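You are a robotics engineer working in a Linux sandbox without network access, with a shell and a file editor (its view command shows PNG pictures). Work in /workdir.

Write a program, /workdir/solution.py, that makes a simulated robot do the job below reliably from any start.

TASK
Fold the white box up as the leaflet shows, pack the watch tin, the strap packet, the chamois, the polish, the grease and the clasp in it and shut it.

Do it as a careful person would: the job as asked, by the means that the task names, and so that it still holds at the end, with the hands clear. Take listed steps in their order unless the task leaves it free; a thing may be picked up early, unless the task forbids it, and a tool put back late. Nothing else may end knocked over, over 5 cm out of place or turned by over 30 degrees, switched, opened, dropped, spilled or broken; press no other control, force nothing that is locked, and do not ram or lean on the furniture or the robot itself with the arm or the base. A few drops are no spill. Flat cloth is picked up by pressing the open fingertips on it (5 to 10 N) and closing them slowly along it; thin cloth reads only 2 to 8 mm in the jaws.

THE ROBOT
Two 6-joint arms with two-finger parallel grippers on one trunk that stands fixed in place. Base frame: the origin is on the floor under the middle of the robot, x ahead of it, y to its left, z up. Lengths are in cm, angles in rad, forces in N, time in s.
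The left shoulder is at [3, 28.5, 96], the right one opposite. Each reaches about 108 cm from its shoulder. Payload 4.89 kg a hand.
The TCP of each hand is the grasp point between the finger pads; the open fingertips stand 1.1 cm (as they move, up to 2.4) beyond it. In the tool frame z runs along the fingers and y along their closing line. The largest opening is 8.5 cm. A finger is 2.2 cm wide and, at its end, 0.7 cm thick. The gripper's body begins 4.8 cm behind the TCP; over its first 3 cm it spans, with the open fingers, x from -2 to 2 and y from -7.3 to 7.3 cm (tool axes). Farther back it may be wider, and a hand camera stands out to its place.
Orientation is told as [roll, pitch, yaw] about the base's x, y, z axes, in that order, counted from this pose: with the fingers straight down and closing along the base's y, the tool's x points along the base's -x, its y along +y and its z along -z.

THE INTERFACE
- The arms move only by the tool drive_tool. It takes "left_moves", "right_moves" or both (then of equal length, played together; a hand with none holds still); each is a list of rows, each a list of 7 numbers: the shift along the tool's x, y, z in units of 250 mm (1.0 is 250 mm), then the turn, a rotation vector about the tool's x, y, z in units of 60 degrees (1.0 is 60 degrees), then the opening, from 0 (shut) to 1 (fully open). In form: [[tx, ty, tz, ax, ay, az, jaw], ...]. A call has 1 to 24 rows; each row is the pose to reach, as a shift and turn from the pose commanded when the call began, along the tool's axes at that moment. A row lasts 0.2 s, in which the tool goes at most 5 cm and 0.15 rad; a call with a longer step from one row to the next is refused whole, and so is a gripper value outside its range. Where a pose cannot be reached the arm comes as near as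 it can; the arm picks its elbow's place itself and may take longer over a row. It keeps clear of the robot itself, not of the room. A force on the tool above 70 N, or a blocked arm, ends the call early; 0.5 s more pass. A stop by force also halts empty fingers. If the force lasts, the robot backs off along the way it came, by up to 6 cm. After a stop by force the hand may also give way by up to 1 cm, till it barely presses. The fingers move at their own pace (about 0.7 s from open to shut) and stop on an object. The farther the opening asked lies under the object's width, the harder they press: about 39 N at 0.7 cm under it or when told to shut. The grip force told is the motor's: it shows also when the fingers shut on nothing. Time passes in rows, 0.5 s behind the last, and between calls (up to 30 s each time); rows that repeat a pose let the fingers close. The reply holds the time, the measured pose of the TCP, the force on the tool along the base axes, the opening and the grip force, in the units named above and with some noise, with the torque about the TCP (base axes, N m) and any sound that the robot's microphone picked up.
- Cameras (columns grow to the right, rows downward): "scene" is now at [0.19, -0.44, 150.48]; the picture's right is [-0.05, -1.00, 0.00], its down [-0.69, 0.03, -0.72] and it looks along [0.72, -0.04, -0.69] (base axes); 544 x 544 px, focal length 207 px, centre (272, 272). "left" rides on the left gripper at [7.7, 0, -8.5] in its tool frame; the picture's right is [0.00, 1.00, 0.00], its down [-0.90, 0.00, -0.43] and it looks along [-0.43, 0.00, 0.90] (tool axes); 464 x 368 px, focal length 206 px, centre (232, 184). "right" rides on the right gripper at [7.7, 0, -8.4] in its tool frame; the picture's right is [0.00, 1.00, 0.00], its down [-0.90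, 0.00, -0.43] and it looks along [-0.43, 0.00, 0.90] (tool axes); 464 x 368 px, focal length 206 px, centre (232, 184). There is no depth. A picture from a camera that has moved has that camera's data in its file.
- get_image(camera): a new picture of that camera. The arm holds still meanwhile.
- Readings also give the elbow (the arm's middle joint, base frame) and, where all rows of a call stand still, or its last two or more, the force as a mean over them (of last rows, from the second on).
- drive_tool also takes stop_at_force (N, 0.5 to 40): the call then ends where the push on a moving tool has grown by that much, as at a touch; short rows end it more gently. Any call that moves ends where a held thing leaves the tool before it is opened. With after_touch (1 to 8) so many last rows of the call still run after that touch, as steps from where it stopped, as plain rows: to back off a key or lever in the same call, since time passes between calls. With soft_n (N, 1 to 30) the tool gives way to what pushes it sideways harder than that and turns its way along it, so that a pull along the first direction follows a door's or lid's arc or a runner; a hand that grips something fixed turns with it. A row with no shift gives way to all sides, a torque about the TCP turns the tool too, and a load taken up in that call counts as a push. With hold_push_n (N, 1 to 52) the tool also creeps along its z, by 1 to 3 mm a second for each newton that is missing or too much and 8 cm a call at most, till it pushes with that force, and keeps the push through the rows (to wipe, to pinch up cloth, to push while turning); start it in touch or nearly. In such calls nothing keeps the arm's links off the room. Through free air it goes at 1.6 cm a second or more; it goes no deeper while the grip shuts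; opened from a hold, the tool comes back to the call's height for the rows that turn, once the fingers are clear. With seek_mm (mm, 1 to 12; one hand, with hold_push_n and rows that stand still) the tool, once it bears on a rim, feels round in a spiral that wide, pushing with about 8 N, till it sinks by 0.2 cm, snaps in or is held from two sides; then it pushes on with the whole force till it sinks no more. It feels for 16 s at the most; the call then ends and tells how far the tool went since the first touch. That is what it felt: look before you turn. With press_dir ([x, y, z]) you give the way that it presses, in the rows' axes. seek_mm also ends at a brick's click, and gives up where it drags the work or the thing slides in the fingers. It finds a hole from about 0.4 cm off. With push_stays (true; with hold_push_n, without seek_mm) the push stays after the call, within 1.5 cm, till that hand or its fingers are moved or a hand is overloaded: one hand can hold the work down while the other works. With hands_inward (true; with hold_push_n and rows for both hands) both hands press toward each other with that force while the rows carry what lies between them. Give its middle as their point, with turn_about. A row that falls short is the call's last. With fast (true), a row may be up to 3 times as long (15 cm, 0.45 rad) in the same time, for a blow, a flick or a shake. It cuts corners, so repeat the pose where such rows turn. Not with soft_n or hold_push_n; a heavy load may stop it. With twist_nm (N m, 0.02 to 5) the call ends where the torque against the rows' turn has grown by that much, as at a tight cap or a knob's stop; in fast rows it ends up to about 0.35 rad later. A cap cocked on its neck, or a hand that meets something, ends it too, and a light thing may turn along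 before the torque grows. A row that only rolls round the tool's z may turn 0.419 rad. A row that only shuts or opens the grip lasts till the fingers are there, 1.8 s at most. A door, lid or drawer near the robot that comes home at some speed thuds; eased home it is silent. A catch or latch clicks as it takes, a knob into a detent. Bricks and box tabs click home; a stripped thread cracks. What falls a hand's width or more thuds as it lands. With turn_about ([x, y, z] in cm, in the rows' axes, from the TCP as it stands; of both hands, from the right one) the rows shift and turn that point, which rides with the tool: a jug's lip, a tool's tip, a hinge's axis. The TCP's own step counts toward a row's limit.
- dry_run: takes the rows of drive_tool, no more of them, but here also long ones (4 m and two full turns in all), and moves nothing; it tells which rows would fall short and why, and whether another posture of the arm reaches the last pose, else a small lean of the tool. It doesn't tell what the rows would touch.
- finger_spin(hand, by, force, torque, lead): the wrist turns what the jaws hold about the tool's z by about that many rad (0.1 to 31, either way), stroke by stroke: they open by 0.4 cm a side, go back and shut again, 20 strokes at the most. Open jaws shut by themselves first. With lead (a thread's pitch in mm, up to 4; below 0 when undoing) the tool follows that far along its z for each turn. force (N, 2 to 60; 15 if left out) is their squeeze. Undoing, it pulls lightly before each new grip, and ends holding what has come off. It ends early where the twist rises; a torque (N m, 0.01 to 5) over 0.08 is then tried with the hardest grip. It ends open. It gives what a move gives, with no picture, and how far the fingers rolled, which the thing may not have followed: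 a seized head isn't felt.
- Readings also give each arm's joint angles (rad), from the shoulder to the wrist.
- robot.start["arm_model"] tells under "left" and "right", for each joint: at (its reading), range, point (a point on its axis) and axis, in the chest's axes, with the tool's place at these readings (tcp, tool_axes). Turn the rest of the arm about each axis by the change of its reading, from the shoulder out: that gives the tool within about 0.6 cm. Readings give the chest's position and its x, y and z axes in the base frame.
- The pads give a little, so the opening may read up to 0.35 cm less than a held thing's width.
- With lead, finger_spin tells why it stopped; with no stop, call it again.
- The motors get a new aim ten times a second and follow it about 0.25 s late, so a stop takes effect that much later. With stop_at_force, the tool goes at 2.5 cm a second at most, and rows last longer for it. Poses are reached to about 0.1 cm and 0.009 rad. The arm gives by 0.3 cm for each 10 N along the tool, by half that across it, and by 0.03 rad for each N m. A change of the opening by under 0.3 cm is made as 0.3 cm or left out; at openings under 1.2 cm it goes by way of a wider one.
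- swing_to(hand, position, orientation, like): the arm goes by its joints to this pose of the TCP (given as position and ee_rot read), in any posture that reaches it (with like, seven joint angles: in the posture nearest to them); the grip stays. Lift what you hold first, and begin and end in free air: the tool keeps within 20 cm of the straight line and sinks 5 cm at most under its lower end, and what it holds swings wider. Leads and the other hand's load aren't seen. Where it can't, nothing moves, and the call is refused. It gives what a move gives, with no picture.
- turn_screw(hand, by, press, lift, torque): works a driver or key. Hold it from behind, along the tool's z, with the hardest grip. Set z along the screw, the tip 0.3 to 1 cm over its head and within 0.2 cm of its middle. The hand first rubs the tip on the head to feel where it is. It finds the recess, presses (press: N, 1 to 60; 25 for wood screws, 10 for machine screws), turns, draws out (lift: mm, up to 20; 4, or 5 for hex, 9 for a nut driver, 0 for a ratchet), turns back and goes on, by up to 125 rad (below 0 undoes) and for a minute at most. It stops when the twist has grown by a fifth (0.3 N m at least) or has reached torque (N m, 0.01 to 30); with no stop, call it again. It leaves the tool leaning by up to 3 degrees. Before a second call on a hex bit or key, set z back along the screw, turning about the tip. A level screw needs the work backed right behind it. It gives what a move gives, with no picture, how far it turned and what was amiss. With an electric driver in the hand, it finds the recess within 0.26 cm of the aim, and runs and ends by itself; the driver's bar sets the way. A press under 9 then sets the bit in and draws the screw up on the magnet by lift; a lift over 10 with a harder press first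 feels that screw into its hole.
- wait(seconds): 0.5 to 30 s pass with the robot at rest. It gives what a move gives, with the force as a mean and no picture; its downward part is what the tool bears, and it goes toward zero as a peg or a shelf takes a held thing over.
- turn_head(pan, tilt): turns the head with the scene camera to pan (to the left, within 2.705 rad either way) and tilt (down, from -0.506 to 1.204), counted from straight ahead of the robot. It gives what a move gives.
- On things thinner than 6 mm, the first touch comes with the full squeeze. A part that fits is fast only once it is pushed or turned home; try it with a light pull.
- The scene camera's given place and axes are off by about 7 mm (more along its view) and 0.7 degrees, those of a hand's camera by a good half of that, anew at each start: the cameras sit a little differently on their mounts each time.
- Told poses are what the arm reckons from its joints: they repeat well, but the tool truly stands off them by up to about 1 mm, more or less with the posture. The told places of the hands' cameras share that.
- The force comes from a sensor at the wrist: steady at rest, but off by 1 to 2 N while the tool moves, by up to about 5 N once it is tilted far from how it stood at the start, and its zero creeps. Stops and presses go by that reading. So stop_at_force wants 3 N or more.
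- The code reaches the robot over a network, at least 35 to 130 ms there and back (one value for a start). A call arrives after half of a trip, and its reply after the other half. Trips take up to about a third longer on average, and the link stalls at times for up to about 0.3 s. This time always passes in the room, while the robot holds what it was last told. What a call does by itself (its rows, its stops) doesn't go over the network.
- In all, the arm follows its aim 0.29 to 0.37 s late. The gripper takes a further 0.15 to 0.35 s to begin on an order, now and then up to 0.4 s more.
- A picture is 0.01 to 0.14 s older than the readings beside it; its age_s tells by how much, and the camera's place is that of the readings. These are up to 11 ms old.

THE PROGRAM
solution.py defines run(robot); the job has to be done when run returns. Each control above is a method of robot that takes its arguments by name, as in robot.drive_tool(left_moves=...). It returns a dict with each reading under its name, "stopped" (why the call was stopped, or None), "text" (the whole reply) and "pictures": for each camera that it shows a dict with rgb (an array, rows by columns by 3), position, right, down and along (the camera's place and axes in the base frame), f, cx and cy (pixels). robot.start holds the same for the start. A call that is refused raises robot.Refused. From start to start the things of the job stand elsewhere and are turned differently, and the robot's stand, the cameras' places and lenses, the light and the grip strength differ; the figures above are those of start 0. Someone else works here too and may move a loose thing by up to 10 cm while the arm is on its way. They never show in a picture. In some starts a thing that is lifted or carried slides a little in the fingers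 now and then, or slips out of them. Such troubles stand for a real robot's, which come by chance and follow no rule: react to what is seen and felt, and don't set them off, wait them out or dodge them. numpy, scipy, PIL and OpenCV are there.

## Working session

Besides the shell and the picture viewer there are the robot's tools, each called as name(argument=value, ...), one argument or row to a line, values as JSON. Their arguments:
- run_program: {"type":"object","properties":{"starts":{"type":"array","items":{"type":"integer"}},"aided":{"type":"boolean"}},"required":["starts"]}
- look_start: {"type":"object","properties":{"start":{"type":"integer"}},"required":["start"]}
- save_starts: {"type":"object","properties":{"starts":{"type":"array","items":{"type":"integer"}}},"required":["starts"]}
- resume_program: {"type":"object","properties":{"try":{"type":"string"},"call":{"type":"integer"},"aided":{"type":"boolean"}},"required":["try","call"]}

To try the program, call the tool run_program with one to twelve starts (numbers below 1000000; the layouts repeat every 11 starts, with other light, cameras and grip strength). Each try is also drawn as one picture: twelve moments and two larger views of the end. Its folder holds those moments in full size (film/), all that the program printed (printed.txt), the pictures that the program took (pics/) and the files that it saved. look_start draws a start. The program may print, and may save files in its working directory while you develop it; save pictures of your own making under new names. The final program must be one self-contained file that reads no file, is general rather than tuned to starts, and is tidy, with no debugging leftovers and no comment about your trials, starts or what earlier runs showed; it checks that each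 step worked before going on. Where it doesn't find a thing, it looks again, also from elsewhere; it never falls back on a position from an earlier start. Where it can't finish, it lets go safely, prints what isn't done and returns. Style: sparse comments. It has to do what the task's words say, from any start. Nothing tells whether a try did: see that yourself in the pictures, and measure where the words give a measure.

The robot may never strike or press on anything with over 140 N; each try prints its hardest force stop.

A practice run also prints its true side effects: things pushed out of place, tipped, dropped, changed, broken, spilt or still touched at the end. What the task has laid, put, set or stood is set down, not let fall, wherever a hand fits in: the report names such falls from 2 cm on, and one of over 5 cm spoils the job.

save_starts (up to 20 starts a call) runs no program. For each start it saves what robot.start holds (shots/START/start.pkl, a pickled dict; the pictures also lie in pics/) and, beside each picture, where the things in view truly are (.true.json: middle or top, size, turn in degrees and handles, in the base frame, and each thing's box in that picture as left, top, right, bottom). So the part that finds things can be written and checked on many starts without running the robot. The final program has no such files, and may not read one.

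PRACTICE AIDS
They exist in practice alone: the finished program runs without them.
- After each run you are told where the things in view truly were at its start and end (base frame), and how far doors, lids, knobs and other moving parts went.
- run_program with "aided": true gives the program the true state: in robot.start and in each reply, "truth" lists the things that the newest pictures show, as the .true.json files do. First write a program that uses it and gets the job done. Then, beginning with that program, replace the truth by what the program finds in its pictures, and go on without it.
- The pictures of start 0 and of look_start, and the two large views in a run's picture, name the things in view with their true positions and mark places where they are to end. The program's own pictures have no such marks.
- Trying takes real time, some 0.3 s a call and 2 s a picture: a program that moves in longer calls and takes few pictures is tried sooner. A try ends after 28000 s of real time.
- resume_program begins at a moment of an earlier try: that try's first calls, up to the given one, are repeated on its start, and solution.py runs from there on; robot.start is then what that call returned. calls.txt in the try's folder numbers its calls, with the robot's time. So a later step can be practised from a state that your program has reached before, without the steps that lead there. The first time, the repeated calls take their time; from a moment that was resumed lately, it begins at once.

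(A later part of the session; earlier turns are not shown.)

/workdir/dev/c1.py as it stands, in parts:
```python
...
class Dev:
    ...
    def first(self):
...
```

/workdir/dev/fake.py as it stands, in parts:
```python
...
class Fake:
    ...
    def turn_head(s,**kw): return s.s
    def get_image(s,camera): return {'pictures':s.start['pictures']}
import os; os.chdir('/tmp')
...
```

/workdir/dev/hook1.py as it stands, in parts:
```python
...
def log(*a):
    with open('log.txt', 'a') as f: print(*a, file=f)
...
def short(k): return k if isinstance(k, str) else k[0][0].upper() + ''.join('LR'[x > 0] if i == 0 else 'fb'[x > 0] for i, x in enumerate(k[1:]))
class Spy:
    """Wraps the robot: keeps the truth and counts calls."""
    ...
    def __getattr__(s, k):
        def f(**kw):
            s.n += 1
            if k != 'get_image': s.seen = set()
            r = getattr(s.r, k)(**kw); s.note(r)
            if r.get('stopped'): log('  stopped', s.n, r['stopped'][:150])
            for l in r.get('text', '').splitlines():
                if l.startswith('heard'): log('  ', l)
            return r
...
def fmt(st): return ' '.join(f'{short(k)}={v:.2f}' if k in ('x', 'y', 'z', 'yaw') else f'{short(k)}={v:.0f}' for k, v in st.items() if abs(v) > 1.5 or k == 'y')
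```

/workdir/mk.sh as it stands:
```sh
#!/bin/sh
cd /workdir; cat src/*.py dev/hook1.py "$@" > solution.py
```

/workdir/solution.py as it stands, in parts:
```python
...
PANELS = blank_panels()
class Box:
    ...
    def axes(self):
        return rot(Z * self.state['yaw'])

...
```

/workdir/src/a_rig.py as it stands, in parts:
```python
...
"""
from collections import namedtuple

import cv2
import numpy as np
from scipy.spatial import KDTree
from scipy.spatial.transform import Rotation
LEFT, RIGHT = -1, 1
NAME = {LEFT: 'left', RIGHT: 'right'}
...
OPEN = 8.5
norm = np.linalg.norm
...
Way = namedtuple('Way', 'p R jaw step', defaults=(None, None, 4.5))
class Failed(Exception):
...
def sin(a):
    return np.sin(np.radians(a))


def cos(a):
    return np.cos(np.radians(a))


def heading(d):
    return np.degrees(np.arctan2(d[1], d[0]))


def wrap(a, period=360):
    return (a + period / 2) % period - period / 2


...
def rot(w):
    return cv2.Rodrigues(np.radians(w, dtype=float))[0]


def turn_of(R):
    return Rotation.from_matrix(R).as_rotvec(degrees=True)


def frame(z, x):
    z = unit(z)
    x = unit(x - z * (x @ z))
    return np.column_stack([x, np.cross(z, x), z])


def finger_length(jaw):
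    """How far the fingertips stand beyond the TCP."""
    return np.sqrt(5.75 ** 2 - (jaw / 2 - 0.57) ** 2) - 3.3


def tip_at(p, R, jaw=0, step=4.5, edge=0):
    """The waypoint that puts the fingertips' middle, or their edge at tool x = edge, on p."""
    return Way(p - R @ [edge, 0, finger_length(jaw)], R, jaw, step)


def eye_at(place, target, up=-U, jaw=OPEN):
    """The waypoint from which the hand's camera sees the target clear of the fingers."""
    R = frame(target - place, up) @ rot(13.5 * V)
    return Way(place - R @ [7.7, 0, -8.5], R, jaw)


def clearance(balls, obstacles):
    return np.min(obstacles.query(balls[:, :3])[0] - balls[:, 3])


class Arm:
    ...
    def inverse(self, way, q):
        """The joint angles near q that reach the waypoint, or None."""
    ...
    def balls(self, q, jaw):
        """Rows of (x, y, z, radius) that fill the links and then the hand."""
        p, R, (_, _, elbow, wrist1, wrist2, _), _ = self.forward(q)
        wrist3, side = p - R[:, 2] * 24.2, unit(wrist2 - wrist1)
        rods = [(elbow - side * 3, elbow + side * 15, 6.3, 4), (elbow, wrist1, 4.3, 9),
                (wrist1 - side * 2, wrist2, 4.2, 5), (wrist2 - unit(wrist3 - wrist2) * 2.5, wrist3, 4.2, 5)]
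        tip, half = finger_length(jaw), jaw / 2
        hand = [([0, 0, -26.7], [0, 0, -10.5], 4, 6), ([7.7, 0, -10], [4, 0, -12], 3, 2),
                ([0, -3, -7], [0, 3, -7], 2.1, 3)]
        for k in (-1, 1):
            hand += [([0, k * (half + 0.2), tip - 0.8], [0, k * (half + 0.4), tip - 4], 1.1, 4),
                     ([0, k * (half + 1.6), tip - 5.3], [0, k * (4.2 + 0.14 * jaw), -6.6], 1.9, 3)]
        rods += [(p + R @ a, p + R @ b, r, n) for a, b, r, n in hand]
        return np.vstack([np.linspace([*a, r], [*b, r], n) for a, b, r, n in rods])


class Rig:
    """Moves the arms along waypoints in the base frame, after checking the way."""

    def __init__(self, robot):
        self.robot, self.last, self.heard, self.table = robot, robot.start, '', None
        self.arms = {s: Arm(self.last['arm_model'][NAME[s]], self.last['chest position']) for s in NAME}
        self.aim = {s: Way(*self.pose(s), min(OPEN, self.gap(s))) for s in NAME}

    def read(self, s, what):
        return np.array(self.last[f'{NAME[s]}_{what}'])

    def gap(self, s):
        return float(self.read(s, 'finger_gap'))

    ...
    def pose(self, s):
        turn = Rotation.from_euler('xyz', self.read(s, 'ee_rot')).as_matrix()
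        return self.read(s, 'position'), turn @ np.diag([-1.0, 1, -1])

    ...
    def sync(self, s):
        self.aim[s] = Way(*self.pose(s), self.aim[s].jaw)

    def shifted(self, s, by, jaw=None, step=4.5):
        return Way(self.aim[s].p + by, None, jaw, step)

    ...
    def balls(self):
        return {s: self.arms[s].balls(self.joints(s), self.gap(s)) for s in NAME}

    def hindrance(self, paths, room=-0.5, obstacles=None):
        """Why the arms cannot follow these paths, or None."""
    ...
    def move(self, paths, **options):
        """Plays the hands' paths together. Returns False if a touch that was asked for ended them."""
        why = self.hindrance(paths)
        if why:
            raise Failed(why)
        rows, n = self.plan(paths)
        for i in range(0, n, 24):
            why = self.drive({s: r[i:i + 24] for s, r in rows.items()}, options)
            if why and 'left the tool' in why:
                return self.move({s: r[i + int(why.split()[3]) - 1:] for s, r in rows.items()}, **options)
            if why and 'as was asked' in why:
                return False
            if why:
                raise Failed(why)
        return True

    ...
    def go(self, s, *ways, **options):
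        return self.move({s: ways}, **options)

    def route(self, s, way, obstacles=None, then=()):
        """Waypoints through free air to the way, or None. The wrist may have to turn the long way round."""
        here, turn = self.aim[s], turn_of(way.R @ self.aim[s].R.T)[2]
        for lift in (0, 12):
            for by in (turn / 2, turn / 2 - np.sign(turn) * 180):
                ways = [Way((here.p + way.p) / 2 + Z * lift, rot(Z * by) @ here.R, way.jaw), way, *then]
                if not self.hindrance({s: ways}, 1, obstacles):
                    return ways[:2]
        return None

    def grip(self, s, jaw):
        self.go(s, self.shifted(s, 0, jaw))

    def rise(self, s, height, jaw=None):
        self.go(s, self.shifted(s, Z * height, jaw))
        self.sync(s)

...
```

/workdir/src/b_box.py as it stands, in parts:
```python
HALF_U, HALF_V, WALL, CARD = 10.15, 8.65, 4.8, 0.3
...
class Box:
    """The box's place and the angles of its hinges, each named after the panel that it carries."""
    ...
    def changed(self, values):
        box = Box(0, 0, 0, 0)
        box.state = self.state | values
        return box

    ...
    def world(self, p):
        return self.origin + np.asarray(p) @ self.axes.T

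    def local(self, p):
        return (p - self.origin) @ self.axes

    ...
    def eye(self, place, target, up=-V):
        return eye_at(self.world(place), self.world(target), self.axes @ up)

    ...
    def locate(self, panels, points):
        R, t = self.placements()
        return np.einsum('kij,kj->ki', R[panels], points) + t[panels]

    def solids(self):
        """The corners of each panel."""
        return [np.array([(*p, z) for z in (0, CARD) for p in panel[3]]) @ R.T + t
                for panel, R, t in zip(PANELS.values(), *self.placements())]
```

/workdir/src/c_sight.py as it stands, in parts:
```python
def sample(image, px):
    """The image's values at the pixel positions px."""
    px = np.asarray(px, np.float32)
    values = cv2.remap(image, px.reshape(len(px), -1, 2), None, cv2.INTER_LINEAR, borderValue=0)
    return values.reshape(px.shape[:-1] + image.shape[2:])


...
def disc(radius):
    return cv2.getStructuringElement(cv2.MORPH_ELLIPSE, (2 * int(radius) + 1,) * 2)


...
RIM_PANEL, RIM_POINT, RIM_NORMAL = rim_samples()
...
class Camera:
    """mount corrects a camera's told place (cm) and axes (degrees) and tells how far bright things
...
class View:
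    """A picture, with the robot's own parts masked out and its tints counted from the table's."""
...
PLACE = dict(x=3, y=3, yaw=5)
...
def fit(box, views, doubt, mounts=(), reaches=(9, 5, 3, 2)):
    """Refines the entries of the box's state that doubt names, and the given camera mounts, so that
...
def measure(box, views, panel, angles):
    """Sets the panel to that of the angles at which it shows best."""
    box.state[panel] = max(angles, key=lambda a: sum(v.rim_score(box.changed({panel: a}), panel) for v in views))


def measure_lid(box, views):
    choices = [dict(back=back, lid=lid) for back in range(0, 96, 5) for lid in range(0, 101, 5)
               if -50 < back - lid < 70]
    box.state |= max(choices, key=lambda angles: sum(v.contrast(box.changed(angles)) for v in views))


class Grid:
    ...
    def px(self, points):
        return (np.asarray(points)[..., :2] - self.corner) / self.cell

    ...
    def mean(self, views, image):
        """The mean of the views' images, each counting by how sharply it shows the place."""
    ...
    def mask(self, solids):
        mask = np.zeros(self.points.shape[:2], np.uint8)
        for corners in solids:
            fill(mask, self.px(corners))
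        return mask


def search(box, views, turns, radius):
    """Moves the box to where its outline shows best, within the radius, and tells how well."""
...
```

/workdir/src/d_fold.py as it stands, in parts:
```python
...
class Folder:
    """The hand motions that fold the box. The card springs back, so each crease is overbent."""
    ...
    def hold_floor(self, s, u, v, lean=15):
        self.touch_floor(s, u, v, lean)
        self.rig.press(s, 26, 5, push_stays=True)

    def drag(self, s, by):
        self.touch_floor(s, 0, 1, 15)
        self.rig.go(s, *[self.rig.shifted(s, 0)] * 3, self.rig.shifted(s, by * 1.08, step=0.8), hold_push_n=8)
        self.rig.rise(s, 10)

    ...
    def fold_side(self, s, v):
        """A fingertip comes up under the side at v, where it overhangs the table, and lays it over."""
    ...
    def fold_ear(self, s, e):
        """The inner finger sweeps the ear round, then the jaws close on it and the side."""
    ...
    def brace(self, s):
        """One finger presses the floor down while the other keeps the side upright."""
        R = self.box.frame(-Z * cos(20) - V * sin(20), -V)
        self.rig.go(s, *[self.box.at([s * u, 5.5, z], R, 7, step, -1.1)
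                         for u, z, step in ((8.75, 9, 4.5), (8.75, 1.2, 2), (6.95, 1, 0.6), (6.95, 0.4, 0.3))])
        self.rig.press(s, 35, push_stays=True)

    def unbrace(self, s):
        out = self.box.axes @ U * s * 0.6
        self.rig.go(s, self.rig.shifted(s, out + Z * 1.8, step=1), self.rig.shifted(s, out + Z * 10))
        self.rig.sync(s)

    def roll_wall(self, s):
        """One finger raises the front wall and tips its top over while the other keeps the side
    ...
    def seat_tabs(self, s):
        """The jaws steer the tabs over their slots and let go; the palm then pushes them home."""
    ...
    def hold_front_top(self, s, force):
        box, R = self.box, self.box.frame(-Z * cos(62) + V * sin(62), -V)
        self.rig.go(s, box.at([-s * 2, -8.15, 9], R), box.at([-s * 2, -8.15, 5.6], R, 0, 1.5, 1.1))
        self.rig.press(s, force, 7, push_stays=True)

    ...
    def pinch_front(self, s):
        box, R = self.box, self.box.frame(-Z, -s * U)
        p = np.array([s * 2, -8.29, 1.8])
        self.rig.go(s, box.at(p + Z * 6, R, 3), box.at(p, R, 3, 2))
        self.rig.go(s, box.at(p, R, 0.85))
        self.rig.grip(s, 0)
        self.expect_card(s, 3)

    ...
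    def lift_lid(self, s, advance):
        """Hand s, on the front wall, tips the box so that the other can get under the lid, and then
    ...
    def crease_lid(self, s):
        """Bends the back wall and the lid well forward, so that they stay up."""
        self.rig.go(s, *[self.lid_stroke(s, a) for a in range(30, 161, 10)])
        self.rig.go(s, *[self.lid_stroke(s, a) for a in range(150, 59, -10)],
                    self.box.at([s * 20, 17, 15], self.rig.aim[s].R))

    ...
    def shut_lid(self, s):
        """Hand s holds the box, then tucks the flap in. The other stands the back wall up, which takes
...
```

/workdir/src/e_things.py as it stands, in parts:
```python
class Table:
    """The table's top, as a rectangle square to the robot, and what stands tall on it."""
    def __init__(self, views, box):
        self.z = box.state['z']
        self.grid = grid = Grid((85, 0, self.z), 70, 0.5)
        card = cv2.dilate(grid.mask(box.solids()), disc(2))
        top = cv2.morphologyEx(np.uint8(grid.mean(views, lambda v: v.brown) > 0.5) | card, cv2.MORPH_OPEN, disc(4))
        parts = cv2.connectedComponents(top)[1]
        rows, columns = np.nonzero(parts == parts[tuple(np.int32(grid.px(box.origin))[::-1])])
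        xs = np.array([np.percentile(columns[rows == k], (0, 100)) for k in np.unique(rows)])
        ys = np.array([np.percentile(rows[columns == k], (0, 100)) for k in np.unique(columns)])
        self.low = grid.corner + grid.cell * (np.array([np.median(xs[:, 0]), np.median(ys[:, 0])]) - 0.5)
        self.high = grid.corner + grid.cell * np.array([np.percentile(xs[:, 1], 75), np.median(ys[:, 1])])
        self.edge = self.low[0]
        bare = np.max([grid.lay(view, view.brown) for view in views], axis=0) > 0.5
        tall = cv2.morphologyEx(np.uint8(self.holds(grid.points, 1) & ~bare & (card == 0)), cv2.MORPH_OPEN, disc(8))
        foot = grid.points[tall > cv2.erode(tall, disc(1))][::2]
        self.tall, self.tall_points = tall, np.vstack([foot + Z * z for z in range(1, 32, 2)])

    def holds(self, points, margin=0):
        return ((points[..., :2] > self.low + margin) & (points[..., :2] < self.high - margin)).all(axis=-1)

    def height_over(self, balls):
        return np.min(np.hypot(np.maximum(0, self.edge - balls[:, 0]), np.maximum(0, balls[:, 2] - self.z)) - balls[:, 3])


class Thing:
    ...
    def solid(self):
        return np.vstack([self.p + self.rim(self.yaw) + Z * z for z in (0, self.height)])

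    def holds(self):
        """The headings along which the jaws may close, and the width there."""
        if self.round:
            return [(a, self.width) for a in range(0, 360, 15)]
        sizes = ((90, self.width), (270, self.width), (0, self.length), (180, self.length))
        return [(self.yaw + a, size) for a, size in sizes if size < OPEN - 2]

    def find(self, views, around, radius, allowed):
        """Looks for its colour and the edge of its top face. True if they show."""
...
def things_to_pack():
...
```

```bash
cd /workdir; python3 - <<'E'
s=open('src/a_rig.py').read()
a=s.index("    def route("); b=s.index("    def grip(")
s=s[:a]+'''    def route(self, s, way, obstacles, then=()):
        """Waypoints through free air to the way, or None. The wrist may have to turn the long way round."""
        here, turn = self.aim[s], turn_of(way.R @ self.aim[s].R.T)[2]
        detours = [[Way((here.p + way.p) / 2 + Z * lift, rot(Z * by) @ here.R, way.jaw)]
                   for lift in (3, 14) for by in (turn / 2, turn / 2 - np.sign(turn) * 180)]
        for detour in [[], *detours]:
            if not self.hindrance({s: [*detour, way, *then]}, 1, obstacles):
                return [*detour, way, way]
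        return None

'''+s[b:]
s=s.replace('''        self.robot, self.last, self.heard, self.table = robot, robot.start, '', None
''','''        self.robot, self.last, self.heard, self.table, self.laden = robot, robot.start, '', None, False
''')
s=s.replace("if why and 'left the tool' in why:","if why and 'left the tool' in why and not self.laden:")
open('src/a_rig.py','w').write(s)
s=open('src/e_things.py').read()
s=s.replace('''        tall = cv2.morphologyEx(np.uint8(self.holds(grid.points, 1) & ~bare & (card == 0)), cv2.MORPH_OPEN, disc(8))
        foot = grid.points[tall > cv2.erode(tall, disc(1))][::2]
        self.tall, self.tall_points = tall, np.vstack([foot + Z * z for z in range(1, 32, 2)])
''','''        covered = np.uint8(self.holds(grid.points, 1) & ~bare & (card == 0))
        self.tall = cv2.dilate(cv2.erode(covered, disc(8)), disc(12)) & covered
        foot = grid.points[self.tall > cv2.erode(self.tall, disc(1))][::2]
        self.obstacles = np.vstack([foot + Z * z for z in range(1, 32, 2)])
''')
s=s.replace('''    def height_over(self, balls):
        return np.min(np.hypot(np.maximum(0, self.edge - balls[:, 0]), np.maximum(0, balls[:, 2] - self.z)) - balls[:, 3])
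''','''    def open_at(self, points):
        return self.holds(points) & (sample(self.tall, self.grid.px(points)) == 0)

    def height_over(self, balls):
        x, _, z, radius = balls.T
        return np.min(np.hypot(np.maximum(0, self.edge - x), np.maximum(0, z - self.z)) - radius)
''')
open('src/e_things.py','w').write(s)
E
cat > src/f_porter.py <<'E'


Plan = namedtuple('Plan', 's look grasp width turn carry')


class Porter:
    """Picks things up and carries them low, so that one that slips does not fall far."""

    def __init__(self, rig, box, things):
        self.rig, self.box, self.things = rig, box, things

    def obstacles(self, but=None):
        card = self.box.locate(RIM_PANEL, RIM_POINT)
        middles = np.array([corners.mean(axis=0) for corners in self.box.solids()])[RIM_PANEL]
        card = np.vstack([middles + (card - middles) * f for f in (0.3, 0.65, 1)])
        others = [thing.solid() for thing in self.things if thing is not but and thing.p is not None]
        return KDTree(np.vstack([self.rig.table.obstacles, card[card[:, 2] > self.box.state['z'] + 1], *others]))

    def grasps(self, thing, obstacles):
        """The grasps that an arm reaches and that have room, the upright and the roomy ones first."""
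        rig, found = self.rig, []
        for s, (across, width), tilt in product(NAME, thing.holds(), (0, 10, -10, 20, -20, 35, 50)):
            side, low = rot(Z * across) @ V, 1.1 * sin(tilt)
            R = frame(side * sin(tilt) - Z * cos(tilt), side)
            way = tip_at(thing.p + Z * (0.3 + abs(low)) + side * 0.8 * low, R, width)
            if rig.arms[s].stretch(way) < 0.97:
                q = rig.arms[s].inverse(way, rig.arms[s].guess(way))
                for spare in (2.6, 1.2) if q is not None else ():
                    room = clearance(rig.arms[s].balls(q, min(OPEN, width + spare)), obstacles)
                    cost = abs(tilt) + 8 * (s * thing.p[1] > 0) - 6 * spare - 8 * min(room, 1.5)
                    cost += 25 * (width > thing.width) + norm(turn_of(R @ rig.aim[s].R.T)) / 15
                    if room > -0.45:
                        found.append((cost, s, way._replace(jaw=min(OPEN, width + spare)), across, width))
        return [grasp[1:] for grasp in sorted(found, key=lambda grasp: grasp[0])]

    def plan(self, thing, goals):
        """goals(s, across, width) gives the places and turns to choose from, and the way there."""
        obstacles = self.obstacles(thing)
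        for s, grasp, across, width in self.grasps(thing, obstacles)[:25]:
            look = grasp._replace(p=grasp.p - 11 * grasp.R[:, 2])
            route = self.rig.route(s, look, obstacles, [grasp])
            for stops, turn in goals(s, across, width) if route else ():
                carry = [self.carried(thing, grasp, p, turn * min(1, k / 2)) for k, p in enumerate(stops)]
                if not self.rig.hindrance({s: [*route, grasp, *carry]}, 1, obstacles):
                    return Plan(s, route, grasp, width, turn, carry)
        return None

    def carried(self, thing, grasp, p, turn):
        Q = rot(Z * turn)
        return Way(p + Q @ (grasp.p - thing.p), Q @ grasp.R, thing.width - 0.3, 3)

    def to_spots(self, thing, spots):
        def goals(s, across, width):
            base = self.rig.arms[s].points[0]
            near = [p for p in spots if norm((p - base)[:2]) < 84]
            for p, height in product(near[:40:8], (3, 7)):
                stops = [*np.linspace(thing.p, p, 3) + Z * height, p]
                yield stops, wrap(heading(p - base) - heading(thing.p - base))
        return goals

    def to_box(self, thing):
        def goals(s, across, width):
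            box, side = self.box, np.sign(self.box.local(thing.p)[0])
            gate, spot, start = box.world([side * 25, -1, 3]), box.world(thing.spot), thing.p + Z * 3
            low = [start, (start + gate) / 2, gate, box.world([side * 19, -1, 6.3])]
            high = [thing.p + Z * 6, thing.p + Z * 6.1]
            turn = wrap(box.state['yaw'] + thing.across - across, 180)
            for stops, by in product((low, high), (0, -180 * np.sign(turn), 180 * np.sign(turn))):
                if width == thing.width:
                    yield [*stops, spot + Z * 6, spot], turn + by
        return goals

    def take(self, thing, plan):
        rig, s = self.rig, plan.s
        rig.go(s, plan.grasp._replace(p=plan.grasp.p - 4 * plan.grasp.R[:, 2], step=3))
        if not rig.go(s, plan.grasp._replace(step=0.5), stop_at_force=6):
            raise Failed(f'a finger met something on its way to the {thing.name}')
        rig.grip(s, plan.width - 0.3)
        if not self.holding(s):
            raise Failed(f'the jaws missed the {thing.name}')

    def holding(self, s):
        return self.rig.read(s, 'grasp_force') > 6

    def set_down(self, s, floor):
        """Lowers what the hand holds till it stands, at the latest when the TCP is at the height floor."""
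        rig = self.rig
        if self.holding(s):
            drop = rig.aim[s].p[2] - floor
            rig.go(s, rig.shifted(s, -Z * max(0, drop - 1.4), step=0.5), rig.shifted(s, -Z * drop, step=0.15),
                   stop_at_force=4)
        rig.grip(s, min(OPEN, rig.gap(s) + 1.1))
E
cat > src/g_job.py <<'E'


SIDES = [('side', s) for s in NAME]
WINGS = [('wing', s) for s in NAME]


class Job:
    def __init__(self, robot):
        self.robot, self.rig = robot, Rig(robot)
        self.cameras, self.things, self.surveys = {s: Camera() for s in NAME}, things_to_pack(), 0
        self.box = Box(85, 0, 75, 0)
        self.fold, self.porter = Folder(self.rig, self.box), Porter(self.rig, self.box, self.things)
        self.table = self.lead = None

    def steps(self):
        return [('find the blank and the things', self.explore),
                ('fold up the first side', self.raise_first_side),
                ('fold up the second side', self.raise_second_side),
                ('fold in the right ears', partial(self.tuck_ears, RIGHT)),
                ('fold in the left ears', partial(self.tuck_ears, LEFT)),
                ('roll the front wall over and lock it', self.close_front),
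                ('raise the back wall and the lid', self.raise_lid),
                ('bend the flap', self.bend_flap),
                ('fold in the wings', self.fold_wings),
                *[(f'pack the {thing.name}', partial(self.pack, thing)) for thing in self.things],
                ('shut the lid', self.shut)]

    def run(self):
        steps = self.steps()
        for k, (name, step) in enumerate(steps):
            if not self.attempt(name, step):
                print('Not done:', '; '.join(name for name, _ in steps[k:]))
                return
        print('The box is folded, packed and shut.')

    def attempt(self, name, action, tries=4):
        for _ in range(tries):
            try:
                action()
                return True
            except Failed as why:
                print(f'Trying to {name}: {why}.')
                self.let_go()
        return False

    def let_go(self):
        rig = self.rig
        for s in NAME:
            with suppress(Failed):
                rig.sync(s)
                if rig.aim[s].p[2] < self.box.state['z'] + 24:
                    rig.grip(s, min(OPEN, rig.gap(s) + 1.5))
                    rig.go(s, rig.shifted(s, -4 * rig.aim[s].R[:, 2], step=2))
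                    rig.rise(s, 8)
        for s in NAME if self.table else ():
            with suppress(Failed):
                self.visit({s: self.aside(s)})

    def aside(self, s):
        return Way(np.array([self.table.edge + 1, -s * 38, self.table.z + 26]), frame(-Z, -U), OPEN)

    def over_blank(self, s):
        middle = self.box.world([0, 4, 0])
        return eye_at(np.array([self.table.edge + 1.5, middle[1] / 2 - s * 14, middle[2] + 35]), middle)

    def over_tray(self, s):
        return self.box.eye([s * 13, -5, 33], [s * 2, 0, 0])

    def beside_box(self, s):
        return self.box.eye([s * 29, -4, 32], [s * 2, 7, 6])

    def visit(self, ways):
        obstacles = self.table and self.porter.obstacles()
        self.rig.move({s: self.rig.route(s, way, obstacles) or [way, way] for s, way in ways.items()})

    def view(self, s):
        picture = self.robot.get_image(camera=NAME[s])['pictures'][NAME[s]]
        return View(picture, self.cameras[s], np.vstack([*self.rig.balls().values()]))

    def survey(self):
        """Pictures of the whole table, from other places each time."""
        views, shift = [], (0, 5, -4)[self.surveys % 3]
        self.surveys += 1
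        for x, y, z, to_x, to_y in ((64, 22, 114, 72, 19), (70, 18, 112, 93, 12), (76, 40, 110, 90, 41),
                                    (62, 42, 110, 68, 43)):
            self.visit({s: eye_at(np.array([x - shift, -s * (y + abs(shift)), z]), np.array([to_x, -s * to_y, 75]))
                        for s in NAME})
            views += map(self.view, NAME)
        return views

    def look(self, pose, hands, panels=()):
        """Finds the box anew from these hands' cameras, with the angles of the panels."""
        self.visit({s: pose(s) for s in hands})
        views = [self.view(s) for s in hands]
        for lost in (False, True):
            box = self.box.changed({})
            doubt = PLACE | (dict(back=5, lid=5) if box.state['back'] else {})
            if lost:
                search(box, views, range(-30, 31, 3), 13)
            if 'lid' in panels:
                measure_lid(box, views)
            fit(box, views, doubt)
            for panel in panels:
                if panel != 'lid':
                    measure(box, views, panel, range(-45 if 'ear' in panel else 0, 121, 3))
            self.quality = fit(box, views, doubt | dict.fromkeys(panels, 4), reaches=(4, 2, 2))
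            if self.quality > 0.55:
                self.box.state |= box.state
                return views
        raise Failed('the box does not show as it should')

    def expect(self, panels, low, high):
        for panel in panels:
            if not low < self.box.state[panel] < high:
                raise Failed(f'the {panel if isinstance(panel, str) else panel[0]} stands at '
                             f'{self.box.state[panel]:.0f} degrees')

    def explore(self):
        """Finds the blank, calibrates the cameras on it and then finds the table and the things."""
        box, views = self.box, self.survey()
        trials = [Box(85, 0, z, 0) for z in range(69, 82, 3)]
        box.state |= max(trials, key=lambda trial: search(trial, views, range(0, 360, 4), 32)).state
        if fit(box, views, PLACE | dict(z=3), reaches=(14, 10, 6)) < 0.3:
            raise Failed('the blank does not show')
        self.table = self.rig.table = Table(views, box)
        middle, more = box.world([0, 6, 0]), []
        for s in NAME:
            self.visit({-s: self.aside(-s)})
            for x, y, z, up in ((5, 8, 26, s * V), (0, 10, 38, -U), (9, 20, 24, -s * V), (-5, 3, 20, -U)):
                place = np.array([self.table.edge + x, -s * y, self.table.z + z])
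                self.visit({s: eye_at(place, middle + V * (place[1] - middle[1]) / 2, up)})
                more.append(self.view(s))
        self.visit({s: self.aside(s) for s in NAME})
        mounts = [camera.mount for camera in self.cameras.values()]
        self.quality = fit(box, views + more, PLACE | dict(z=1), mounts, (9, 6, 4, 3, 2, 2))
        if self.quality < 0.8:
            raise Failed('the pictures of the blank do not agree')
        self.table = self.rig.table = Table(views + more, box)
        self.lead = LEFT if cos(box.state['yaw']) > 0 else RIGHT
        self.spot_things(self.things, views)

    def spot_things(self, things, views):
        for thing in things:
            if not thing.find(views, self.table.grid.points[140, 140], 62, self.table.open_at):
                raise Failed(f'the {thing.name} does not show')

    def stations(self, box):
        """The box's way to its working place, with its front over the table's edge."""
        x, y, yaw = (box.state[k] for k in ('x', 'y', 'yaw'))
        n = int(np.clip(abs(wrap(-90 - yaw)) / 4 + abs(y), 4, 24))
        return [box.changed(dict(x=np.interp(f, [0, 0.6], [x, self.table.edge + 2.9]), y=np.interp(f, [0.5, 1], [y, 0]),
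                                 yaw=yaw + wrap(-90 - yaw) * min(1, f * 1.15))) for f in np.linspace(0, 1, n)]

    def make_room(self, boxes):
        """Sets aside the things that lie where the box or the fingers will pass."""
        grid = self.table.grid
        swept = grid.mask(corners for box in boxes for corners in box.solids()) | (abs(grid.points[..., 1]) < 18)
        self.room = cv2.distanceTransform(1 - swept, cv2.DIST_L2, 5) * grid.cell
        crowd = [thing for thing in self.things if sample(self.room, grid.px(thing.solid())).min() < 3]
        for thing in crowd:
            if not self.attempt(f'set the {thing.name} aside', partial(self.park, thing)):
                raise Failed(f'the {thing.name} stays in the way')
        return crowd

    def park(self, thing):
        table, reach = self.table, thing.length / 2
        spots = table.grid.points[table.holds(table.grid.points, reach + 3) & (self.room > reach + 4.5)][::3]
        room = self.porter.obstacles(thing).query(spots + Z)[0] - reach
        spots, room = spots[room > 1.5], room[room > 1.5]
        order = np.argsort(norm(spots - thing.p, axis=1) + 12 * np.maximum(0, 4.5 - room))
        plan = self.approach(thing, partial(self.porter.to_spots, thing, spots[order]))
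        if not plan:
            raise Failed('no hand can take it')
        self.convey(thing, plan)
        self.visit({plan.s: self.aside(plan.s)})

    def sight(self, thing, s, radius=13):
        """Finds the thing anew in a close view, else on the whole table."""
        if not thing.find([self.view(s)], thing.p, radius, self.table.open_at):
            self.visit({s: self.aside(s) for s in NAME})
            thing.p[2] = self.table.z
            self.spot_things([thing], self.survey())
        u, v, _ = abs(self.box.local(thing.p))
        thing.p[2] = self.table.z + CARD * (u < HALF_U and v < HALF_V)

    def approach(self, thing, goals):
        """Brings a hand before the thing and returns a plan made from its view there, or None."""
        seen = None
        for _ in range(6):
            plan = self.porter.plan(thing, goals())
            if not plan or seen == plan.s and norm(self.rig.aim[seen].p - plan.look[-1].p) < 2 \
                    and norm(turn_of(self.rig.aim[seen].R @ plan.grasp.R.T)) < 20:
                return plan
            if seen == -plan.s:
                self.visit({seen: self.aside(seen)})
            seen = plan.s
            self.rig.go(seen, *plan.look)
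            self.sight(thing, seen)
        raise Failed('it does not show in the same place twice')

    def convey(self, thing, plan, adjust=None):
        rig, s = self.rig, plan.s
        self.porter.take(thing, plan)
        offset, floor = plan.carry[-1].R @ plan.grasp.R.T @ (thing.p - plan.grasp.p), plan.grasp.p[2] - 0.7
        try:
            rig.laden = True
            rig.go(s, *[way._replace(jaw=None) for way in plan.carry[:-1]])
            if adjust:
                adjust(s, offset)
            if not self.porter.holding(s):
                raise Failed('it slipped out')
        finally:
            rig.laden = False
            thing.p[:2], thing.yaw = (rig.aim[s].p + offset)[:2], thing.yaw + plan.turn
            self.porter.set_down(s, floor)
        rig.rise(s, 11)
        self.sight(thing, s)

    def hold(self, s, *spot):
        self.visit({-s: self.aside(-s)})
        self.fold.hold_floor(s, *spot)

    def release(self, s):
        self.rig.rise(s, 10)

    def raise_side(self, s, v, pose):
        ears = [('ear', s, e) for e in (-1, 1)]
        self.look(pose, [s])
        if self.box.world([s * 15.05, v, 0])[0] > self.table.edge - 3:
            raise Failed('the side does not overhang the table')
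        self.fold.fold_side(s, v)
        self.box.state |= {('side', s): 80} | dict.fromkeys(ears, -31)
        self.look(pose, [s], [('side', s)])
        self.release(-s)
        self.expect([('side', s)], 62, 105)

    def raise_first_side(self):
        s, box = self.lead, self.box
        v = -7 if sin(box.state['yaw']) < -0.65 else 5.5
        for _ in range(5):
            self.visit({s: self.aside(s)})
            self.look(self.over_blank, [-s])
            by = self.table.edge - 4.2 - box.world([s * 15.05, v, 0])[0]
            dragged = box.changed(dict(x=box.state['x'] + by))
            if self.make_room([box, *self.stations(dragged)]):
                continue
            if abs(by) < 0.7:
                break
            self.fold.drag(-s, U * by)
            box.state['x'] += by
        self.hold(-s, -s * 4, -6.5, 28)
        self.raise_side(s, v, self.over_blank)

    def square_up(self, hand):
        """Makes sure that the box lies at its working place, and looks at it from the hand."""
        s, state = self.lead, self.box.state
        for _ in range(4):
            turned = abs(wrap(state['yaw'] + 90)) < 20
            self.visit({-hand: self.aside(-hand)})
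            self.look(self.over_tray if turned else self.over_blank, [hand])
            if abs(state['x'] - self.table.edge - 2.9) < 1 and abs(state['y']) < 2.5 and abs(wrap(state['yaw'] + 90)) < 4:
                return
            if not self.make_room(self.stations(self.box)):
                self.visit({-s: self.aside(-s)})
                self.fold.carry(s, self.stations(self.box))
        raise Failed('the box does not come to its working place')

    def raise_second_side(self):
        s = self.lead
        self.square_up(s)
        self.hold(s, s * 2.5, 1.5)
        self.raise_side(-s, -7, self.over_tray)

    def tuck_ears(self, s):
        ears = [('ear', s, e) for e in (1, -1)]
        self.square_up(-s)
        self.hold(-s, -s * 5, 3)
        self.look(self.over_tray, [s], [('side', s)])
        for ear in ears:
            if self.box.state[ear] < 72:
                self.fold.fold_ear(s, ear[2])
                self.box.state[ear] = 87
        self.look(self.over_tray, [s], [('side', s), *ears])
        self.release(-s)
        self.expect(ears, 72, 110)

    def close_front(self):
        state = self.box.state
        self.square_up(RIGHT)
        self.hold(RIGHT, 5, 3)
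        self.fold.brace(LEFT)
        self.release(RIGHT)
        state['side', LEFT] = 88
        self.look(self.over_tray, [RIGHT])
        self.fold.roll_wall(RIGHT)
        self.fold.seat_tabs(RIGHT)
        self.fold.unbrace(LEFT)
        state |= dict(front=90, top=87, inner=92) | dict.fromkeys(SIDES, 91)
        self.visit({LEFT: self.aside(LEFT)})
        view, = self.look(self.over_tray, [RIGHT])
        if 'click' not in self.rig.heard:
            raise Failed('the tabs did not click home')

    def raise_lid(self):
        self.visit({LEFT: self.aside(LEFT)})
        self.look(self.over_tray, [RIGHT])
        self.fold.pinch_front(RIGHT)
        self.fold.lift_lid(RIGHT, max(70, self.table.edge + 8.5) - self.box.state['x'])
        self.fold.hold_front_top(RIGHT, 30)
        self.fold.crease_lid(LEFT)
        self.release(RIGHT)
        self.box.state |= dict(back=40, lid=32)
        self.look(self.beside_box, NAME, ['lid'])
        self.expect(['back', 'lid'], 20, 60)

    def bend_flap(self):
        self.look(self.beside_box, NAME, ['lid'])
        self.fold.hold_front_top(RIGHT, 30)
        self.fold.bend_flap(LEFT)
        self.release(RIGHT)
        self.box.state['flap'] = 59
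        self.look(self.beside_box, NAME, ['lid', 'flap'])
        self.expect(['flap'], 40, 95)

    def fold_wings(self):
        self.look(self.beside_box, NAME, ['lid'])
        self.fold.fold_wings()
        self.box.state |= dict.fromkeys(WINGS, 93)
        self.look(self.beside_box, NAME, ['lid', *WINGS])
        self.expect(WINGS, 85, 110)

    def misplaced(self, thing):
        askew = 0 if thing.round else wrap(thing.yaw + 90 - self.box.state['yaw'] - thing.across, 180)
        return norm(self.box.local(thing.p) - thing.spot) + abs(sin(askew)) * thing.length / 2

    def pack(self, thing):
        def adjust(s, offset):
            self.look(self.beside_box, [-s])
            by = self.box.world(thing.spot) - self.rig.aim[s].p - offset
            self.rig.go(s, *[self.rig.shifted(s, by * [1, 1, 0])] * 2)
            self.view(s)

        for _ in range(3):
            self.look(self.beside_box, NAME)
            if self.misplaced(thing) < 0.8:
                return
            plan = self.approach(thing, partial(self.porter.to_box, thing))
            if plan:
                self.convey(thing, plan, adjust)
            else:
                self.park(thing)
        self.look(self.beside_box, NAME)
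        if self.misplaced(thing) > 1.2:
            raise Failed('it does not lie in its place')

    def shut(self):
        state = self.box.state
        self.look(self.beside_box, NAME, ['lid'])
        self.fold.shut_lid(RIGHT)
        state |= dict(back=88, lid=93, flap=87)
        self.look(self.beside_box, NAME, ['lid'])
        if state['back'] < 80 or state['back'] + state['lid'] < 176:
            raise Failed('the lid stays open')
E
cat > src/z_run.txt <<'E'


def run(robot):
    Job(robot).run()
E
python3 - <<'E'
s=open('/workdir/src/a_rig.py').read()
s=s.replace("from collections import namedtuple\n","from collections import namedtuple\nfrom contextlib import suppress\nfrom functools import partial\nfrom itertools import product\n")
open('/workdir/src/a_rig.py','w').write(s)
E
cat dev/fake.py
```

```text
import sys, pickle, copy, numpy as np, importlib.util, json, glob
from scipy.spatial.transform import Rotation as Rot
spec=importlib.util.spec_from_file_location('sol','/workdir/solution.py'); sol=importlib.util.module_from_spec(spec); spec.loader.exec_module(sol)
R0=np.diag([-1.,1,-1])
import traceback
mv=sol.Rig.move
def move(self,paths,**o):
    for room in (0.5,1.5):
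        w=self.hindrance(paths,room)
        if w: print('  near',room,w,[f'{f.name}:{f.lineno}' for f in traceback.extract_stack()[-4:-1]]); break
    return mv(self,paths,**o)
sol.Rig.move=move
class Fake:
    fake=True
    class Refused(Exception): pass
    def __init__(s,k):
        s.start=pickle.load(open(f'/workdir/shots/{k}/start.pkl','rb'))
        T={}
        for f in glob.glob(f'/workdir/shots/{k}/pics/*.true.json'):
            d=json.load(open(f))
            for t in (d if isinstance(d,list) else d['things']): T[t['name']]=t
        s.start['truth']=list(T.values()); s.s=dict(s.start); s.s.pop('truth'); s.s['text']=''; s.s['stopped']=None; s.calls=0
        s.arms={h:sol.Arm(s.start['arm_model'][h],s.start['chest position']) for h in ('left','right')}
    def drive_tool(s,q=None,**kw):
        s.s=dict(s.s); s.calls+=1
        for h in ('left','right'):
            if h+'_moves' in kw:
                rows=np.array(kw[h+'_moves']); assert len(rows)<=24
                if 'stop_at_force' in kw: rows=rows[:max(1,len(rows)-3)]
                d=np.diff(np.vstack([np.zeros(3),rows[:,:3]]),axis=0)*25
                assert np.linalg.norm(d,axis=1).max()<=5.001,'long step'
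                Rs=Rot.from_rotvec(np.vstack([np.zeros(3),rows[:,3:6]])*np.pi/3)
                assert (Rs[1:]*Rs[:-1].inv()).magnitude().max()<=0.1501,'long turn'
                p=np.array(s.s[h+'_position']); R=Rot.from_euler('xyz',s.s[h+'_ee_rot']).as_matrix()@R0; row=rows[-1]
                s.s[h+'_position']=list(p+R@row[:3]*25)
                s.s[h+'_ee_rot']=list(Rot.from_matrix(R@sol.rot(row[3:6]*60)@R0).as_euler('xyz'))
                s.s[h+'_finger_gap']=max(0.3,round(row[6]*8.5,2))
                q=np.array(s.s[h+'_joint angles'])[sol.Arm.JOINTS]
                for r in rows:
                    q2=s.arms[h].inverse(sol.Way(p+R@r[:3]*25,R@sol.rot(r[3:6]*60)),q)
                    if np.abs(q2-q).max()>0.45: print('fast joint',h,s.calls,(q2-q).round(2))
                    q=q2
                s.s[h+'_joint angles']=list(np.insert(q,2,0))
                n=len(rows)
        s.s['stopped']='as was asked' if 'stop_at_force' in kw else None
        s.s['t']=round(s.s['t']+0.2*n+0.7,1)
        return s.s
    def wait(s,seconds): s.s['t']+=seconds; return s.s
    def turn_head(s,**kw): return s.s
    def get_image(s,camera): return {'pictures':s.start['pictures']}
import os; os.chdir('/tmp')
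for k in sys.argv[1:]:
    f=Fake(int(k)); print('== start',k); sol.run(f); print('t',f.s['t'],'calls',f.calls)
```

```bash
cd /workdir; ls runs/048_start9/pics | head -8; cat runs/048_start9/pics/$(ls runs/048_start9/pics | grep json | sed -n 4p); df -h . | tail -1; du -sh runs
python3 - <<'E'
s=open('/workdir/src/a_rig.py').read()
a=s.index("        tip, half = finger_length(jaw), jaw / 2\n"); b=s.index("class Rig:")
s=s[:a]+'''        return np.vstack([*(np.linspace([*a, r], [*b, r], n) for a, b, r, n in rods), hand_balls(Way(p, R, jaw))])


'''+s[b:]
s=s.replace('''def clearance(balls''','''def hand_balls(way):
    tip, half = finger_length(way.jaw), way.jaw / 2
    rods = [([0, 0, -26.7], [0, 0, -10.5], 4, 6), ([7.7, 0, -10], [4, 0, -12], 3, 2), ([0, -3, -7], [0, 3, -7], 2.1, 3)]
    for k in (-1, 1):
        rods += [([0, k * (half + 0.2), tip - 0.8], [0, k * (half + 0.4), tip - 4], 1.1, 4),
                 ([0, k * (half + 1.6), tip - 5.3], [0, k * (4.2 + 0.14 * way.jaw), -6.6], 1.9, 3)]
    return np.vstack([np.linspace([*way.p + way.R @ a, r], [*way.p + way.R @ b, r], n) for a, b, r, n in rods])


def clearance(balls''')
open('/workdir/src/a_rig.py','w').write(s)
s=open('/workdir/src/f_porter.py').read()
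a=s.index("            if rig.arms[s].stretch"); b=s.index("        return [grasp[1:]")
s=s[:a]+'''            stretch = norm(way.p - 24.2 * R[:, 2] - rig.arms[s].points[0]) + 0.085 * abs(tilt)
            for spare in (2.6, 1.2) if stretch < 91 else ():
                way = way._replace(jaw=min(OPEN, width + spare))
                room = clearance(hand_balls(way), obstacles)
                cost = abs(tilt) + 8 * (s * thing.p[1] > 0) - 6 * spare - 8 * min(room, 1.5)
                cost += 25 * (width > thing.width) + norm(turn_of(R @ rig.aim[s].R.T)) / 15
                if room > -0.45:
                    found.append((cost, s, way, across, width))
                    break
'''+s[b:]
s=s.replace('''        for s, grasp, across, width in self.grasps(thing, obstacles)[:25]:
            look = grasp._replace(p=grasp.p - 11 * grasp.R[:, 2])
            route = self.rig.route(s, look, obstacles, [grasp])
            for stops, turn in goals(s, across, width) if route else ():
                carry = [self.carried(thing, grasp, p, turn * min(1, k / 2)) for k, p in enumerate(stops)]
                if not self.rig.hindrance({s: [*route, grasp, *carry]}, 1, obstacles):
''','''        for s, grasp, across, width in self.grasps(thing, obstacles)[:40]:
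            carries = [(turn, [self.carried(thing, grasp, width, p, turn * min(1, k / 2)) for k, p in enumerate(stops)])
                       for stops, turn in goals(s, across, width)]
            carries = [(turn, ways) for turn, ways in carries if clearance(hand_balls(ways[-1]), obstacles) > -0.3]
            route = carries and self.rig.route(s, grasp._replace(p=grasp.p - 11 * grasp.R[:, 2]), obstacles, [grasp])
            for turn, carry in carries if route else ():
                if not self.rig.hindrance({s: [*route, grasp, *carry]}, 1, obstacles):
''').replace("def carried(self, thing, grasp, p, turn):","def carried(self, thing, grasp, width, p, turn):").replace("thing.width - 0.3, 3)","width - 0.3, 3)")
open('/workdir/src/f_porter.py','w').write(s)
s=open('/workdir/src/g_job.py').read()
s=s.replace("rig.go(s, *[way._replace(jaw=None) for way in plan.carry[:-1]])","rig.go(s, *plan.carry[:-1])")
open('/workdir/src/g_job.py','w').write(s)
E
cat > dev/d1.py <<'E'

import time, traceback
class Dev(Job):
    """Logs, and compares with the truth when there is one."""
    upto = None
    def __init__(self, robot):
        self.spy = Spy(robot); super().__init__(self.spy); self.meta = []; self.tag = ''
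    def steps(self): return super().steps()[:self.upto]
    def snapshot(self): return dict(box=dict(self.box.state), things=[(t.p if t.p is None else t.p.copy(), t.yaw) for t in self.things], cams={s: (c.mount.copy(), c.wood) for s, c in self.cameras.items()})
    def view(self, s):
        v = super().view(s)
        self.meta.append(dict(n=self.spy.n, s=s, tag=self.tag, by=[f.name for f in traceback.extract_stack()[-5:-1]], balls=np.vstack([*self.rig.balls().values()]), truth={k: self.spy.truth[k] for k in self.spy.seen}, **self.snapshot()))
        return v
    def attempt(self, name, action, tries=4):
        def act():
            self.tag = name; log('==', name, 'call', self.spy.n, 't', self.rig.last['t'], 'cpu %.0f' % time.process_time())
            pickle.dump(dict(n=self.spy.n, table=self.table, lead=self.lead, room=getattr(self, 'room', None), **self.snapshot()), open(f'state_{self.spy.n}.pkl', 'wb'))
            try: action()
            except Failed as e:
                log('FAILED', e, [f'{f.name}:{f.lineno}' for f in traceback.extract_tb(e.__traceback__)][1:]); raise
        return super().attempt(name, act, tries)
    def err(self):
        if 'white box' not in self.spy.seen: return ''
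        t = self.spy.box(); st = self.box.state
        return 'err %s %.1f ' % (self.box.axes.T @ (self.box.origin - [t['x'], t['y'], 74]), wrap(st['yaw'] - t['yaw'])) + ' '.join(f'{short(k)}={st[k]:.0f}/{v:.0f}' for k, v in t.items() if k in PANELS and abs(v - st[k]) > 3.5)
    def look(self, pose, hands, panels=()):
        try: return super().look(pose, hands, panels)
        finally:
            st = self.box.state
            log(' look', self.spy.n, pose.__name__, 'q %.2f' % self.quality, '%.1f %.1f %.1f' % (st['x'], st['y'], st['yaw']), *[f'{short(k)}={st[k]:.0f}' for k in [*panels] + ['back'] * ('lid' in panels)], self.err())
    def explore(self):
        super().explore()
        log(' q %.2f' % self.quality, fmt(self.box.state), self.table.low, self.table.high, self.err(), *[c.mount for c in self.cameras.values()])
        for t in self.things: self.tell(t)
    def tell(self, t):
        x = self.spy.truth.get(t.name)
        log('  ', t.name, self.spy.n, 'score %.2f' % t.score, t.p, *([t.p[:2] - x['centre'][:2], 0 if t.round else round(wrap(t.yaw - x['yaw'], 180))] if x else []), 'off %.2f' % self.misplaced(t) if self.misplaced(t) < 5 else '')
    def sight(self, thing, s, radius=13):
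        super().sight(thing, s, radius); self.tell(thing)
    def convey(self, thing, plan, adjust=None):
        log('   convey', NAME[plan.s], 'tilt %.0f' % np.degrees(np.arccos(-plan.grasp.R[2, 2])), 'jaw', plan.grasp.jaw, 'turn %.0f' % plan.turn, 'to', plan.carry[-1].p, len(plan.carry))
        super().convey(thing, plan, adjust)
_hold = Porter.holding
def holding(self, s):
    log('    grip', self.rig.gap(s), self.rig.read(s, 'grasp_force')); return _hold(self, s)
Porter.holding = holding
_touch = Folder.touch_floor
def touch(self, s, u, v, lean):
    _touch(self, s, u, v, lean); log('    touch', lean, self.rig.tip(s)[2].round(2), self.rig.read(s, 'contact_force'))
Folder.touch_floor = touch
def run(robot):
    d = Dev(robot)
    try: main(d)
    finally: pickle.dump(d.meta, open('meta.pkl', 'wb')); log('end', d.spy.n, d.rig.last['t'], 'cpu %.0f' % time.process_time())
E
cat > dev/m_all.py <<'E'
def main(d): d.run()
E
python3 - <<'E'
s=open('/workdir/dev/hook1.py').read()
s=s.replace("if r.get('stopped'): log('  stopped', s.n, r['stopped'][:150])","if r.get('stopped') and 'as was asked' not in r['stopped']: log('  stopped', s.n, r['stopped'][:75])")
open('/workdir/dev/hook1.py','w').write(s)
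E
./mk.sh dev/d1.py dev/m_all.py; python3 -c "import solution"; python3 -m pyflakes solution.py 2>&1 | head
```

```text
000_left.json
000_left.png
000_right.json
000_right.png
000_scene.json
000_scene.png
003_left.json
003_left.png
{"position": [63.89, 22.1, 113.94], "right": [-0.0005, 0.9972, -0.0751], "down": [0.918, 0.0303, 0.3953], "along": [0.3965, -0.0687, -0.9155], "f": 205.9, "cx": 232.0, "cy": 184.0, "age_s": 0.018}/dev/vda        252G  2.2G   79G   3% /
717M	runs
python3.13: No module named pyflakes
```

run_program(
  starts=[3],
  aided=true,
)

```text
start 3: the program crashed; ended at 44 s after 31 calls; force stops 0; side effects: none; picture: runs/049_start3/film.png
truly, at the start (base frame, cm): white box middle [79.3, -10.2, 74.1], turned 12.0 degrees; watch tin middle [97.5, -44.2, 75.1], turned -96.0 degrees; white box inside top [79.3, -10.0, 74.3], turned 12.0 degrees; strap packet middle [82.0, -37.4, 74.9], turned 64.0 degrees; chamois middle [95.8, 23.7, 74.8], turned -155.0 degrees; polish middle [62.0, -10.2, 74.9], turned -176.0 degrees; grease middle [76.6, 43.3, 74.9], turned 162.0 degrees; clasp middle [75.6, 29.5, 74.8], turned -126.0 degrees; white box left lid wing middle [63.5, 8.9, 74.1], turned to 0.0 degrees (shut 90.0, open 0.0); white box left front ear middle [69.4, -23.7, 74.1], turned to -0.0 degrees (shut 90.0, open 0.0); white box lid flap middle [72.9, 20.9, 74.1], turned to 0.0 degrees (shut 90.0, open 0.0); white box lid middle [74.9, 11.0, 74.1], turned to 0.0 degrees (shut 90.0, open 0.0); white box left side middle [67.0, -12.7, 74.1], turned to 0.0 degrees (shut 90.0, open 0.0); white box inner wall middle [82.7, -26.3, 74.1], turned to -0.0 degrees (shut 90.0, open 0.0); white box wall top middle [82.2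, -23.7, 74.1], turned to -0.0 degrees (shut 90.0, open 0.0); white box front wall middle [81.6, -21.0, 74.1], turned to -0.0 degrees (shut 90.0, open 0.0)
truly, at the end (base frame, cm): white box middle [79.3, -10.2, 74.1], turned 12.0 degrees; watch tin middle [97.5, -44.2, 75.1], turned -96.0 degrees; white box inside top [79.3, -10.0, 74.3], turned 12.0 degrees; strap packet middle [82.0, -37.4, 74.9], turned 64.0 degrees; chamois middle [95.8, 23.7, 74.8], turned -155.0 degrees; polish middle [62.0, -10.2, 74.9], turned -176.0 degrees; grease middle [76.6, 43.3, 74.9], turned 162.0 degrees; clasp middle [75.6, 29.5, 74.8], turned -126.0 degrees; white box left front ear middle [69.4, -23.7, 74.1], turned to -0.0 degrees (shut 90.0, open 0.0); white box lid flap middle [72.9, 20.9, 74.1], turned to 0.0 degrees (shut 90.0, open 0.0); white box inner wall middle [82.7, -26.3, 74.1], turned to -0.0 degrees (shut 90.0, open 0.0); white box wall top middle [82.2, -23.7, 74.1], turned to -0.0 degrees (shut 90.0, open 0.0); white box left side middle [67.0, -12.7, 74.1], turned to 0.0 degrees (shut 90.0, open 0.0); white box front wall middle [81.6, -21.0, 74.1], turned to -0.0 degrees (shut 90.0, open 0.0); white box left lid wing middle [63.5, 8.9, 74.1], turned to 0.0 degrees (shut 90.0, open 0.0); white box lid middle [74.9, 11.0, 74.1], turned to 0.0 degrees (shut 90.0, open 0.0)
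truly, parts that move: white box left lid wing turns from 90 (shut) to 0 (open) degrees: 0 at the start, 0 to 0 on the way, 0 at the end; white box left front ear turns from 90 (shut) to 0 (open) degrees: -0 at the start, -0 to -0 on the way, -0 at the end; white box lid flap turns from 90 (shut) to 0 (open) degrees: 0 at the start, 0 to 0 on the way, 0 at the end; white box lid turns from 90 (shut) to 0 (open) degrees: 0 at the start, 0 to 0 on the way, 0 at the end; white box left side turns from 90 (shut) to 0 (open) degrees: 0 at the start, 0 to 0 on the way, 0 at the end; white box inner wall turns from 90 (shut) to 0 (open) degrees: -0 at the start, -0 to -0 on the way, -0 at the end; white box wall top turns from 90 (shut) to 0 (open) degrees: -0 at the start, -0 to -0 on the way, -0 at the end; white box front wall turns from 90 (shut) to 0 (open) degrees: -0 at the start, -0 to -0 on the way, -0 at the end
Traceback (most recent call last):
  File "solution.py", line 1554, in run
    try: main(d)
         ~~~~^^^
  File "solution.py", line 1556, in main
    def main(d): d.run()
                 ~~~~~^^
  File "solution.py", line 1132, in run
    if not self.attempt(name, step):
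           ~~~~~~~~~~~~^^^^^^^^^^^^
  File "solution.py", line 1522, in attempt
    return super().attempt(name, act, tries)
           ~~~~~~~~~~~~~~~^^^^^^^^^^^^^^^^^^
  File "solution.py", line 1140, in attempt
    action()
    ~~~~~~^^
  File "solution.py", line 1518, in act
    pickle.dump(dict(n=self.spy.n, table=self.table, lead=self.lead, room=getattr(self, 'room', None), **self.snapshot()), open(f'state_{self.spy.n}.pkl', 'wb'))
    ~~~~~~~~~~~^^^^^^^^^^^^^^^^^^^^^^^^^^^^^^^^^^^^^^^^^^^^^^^^^^^^^^^^^^^^^^^^^^^^^^^^^^^^^^^^^^^^^^^^^^^^^^^^^^^^^^^^^^^^^^^^^^^^^^^^^^^^^^^^^^^^^^^^^^^^^^^^^^
_pickle.PicklingError: Can't pickle <class '<run_path>.Table'>: import of module '<run_path>' failed
```

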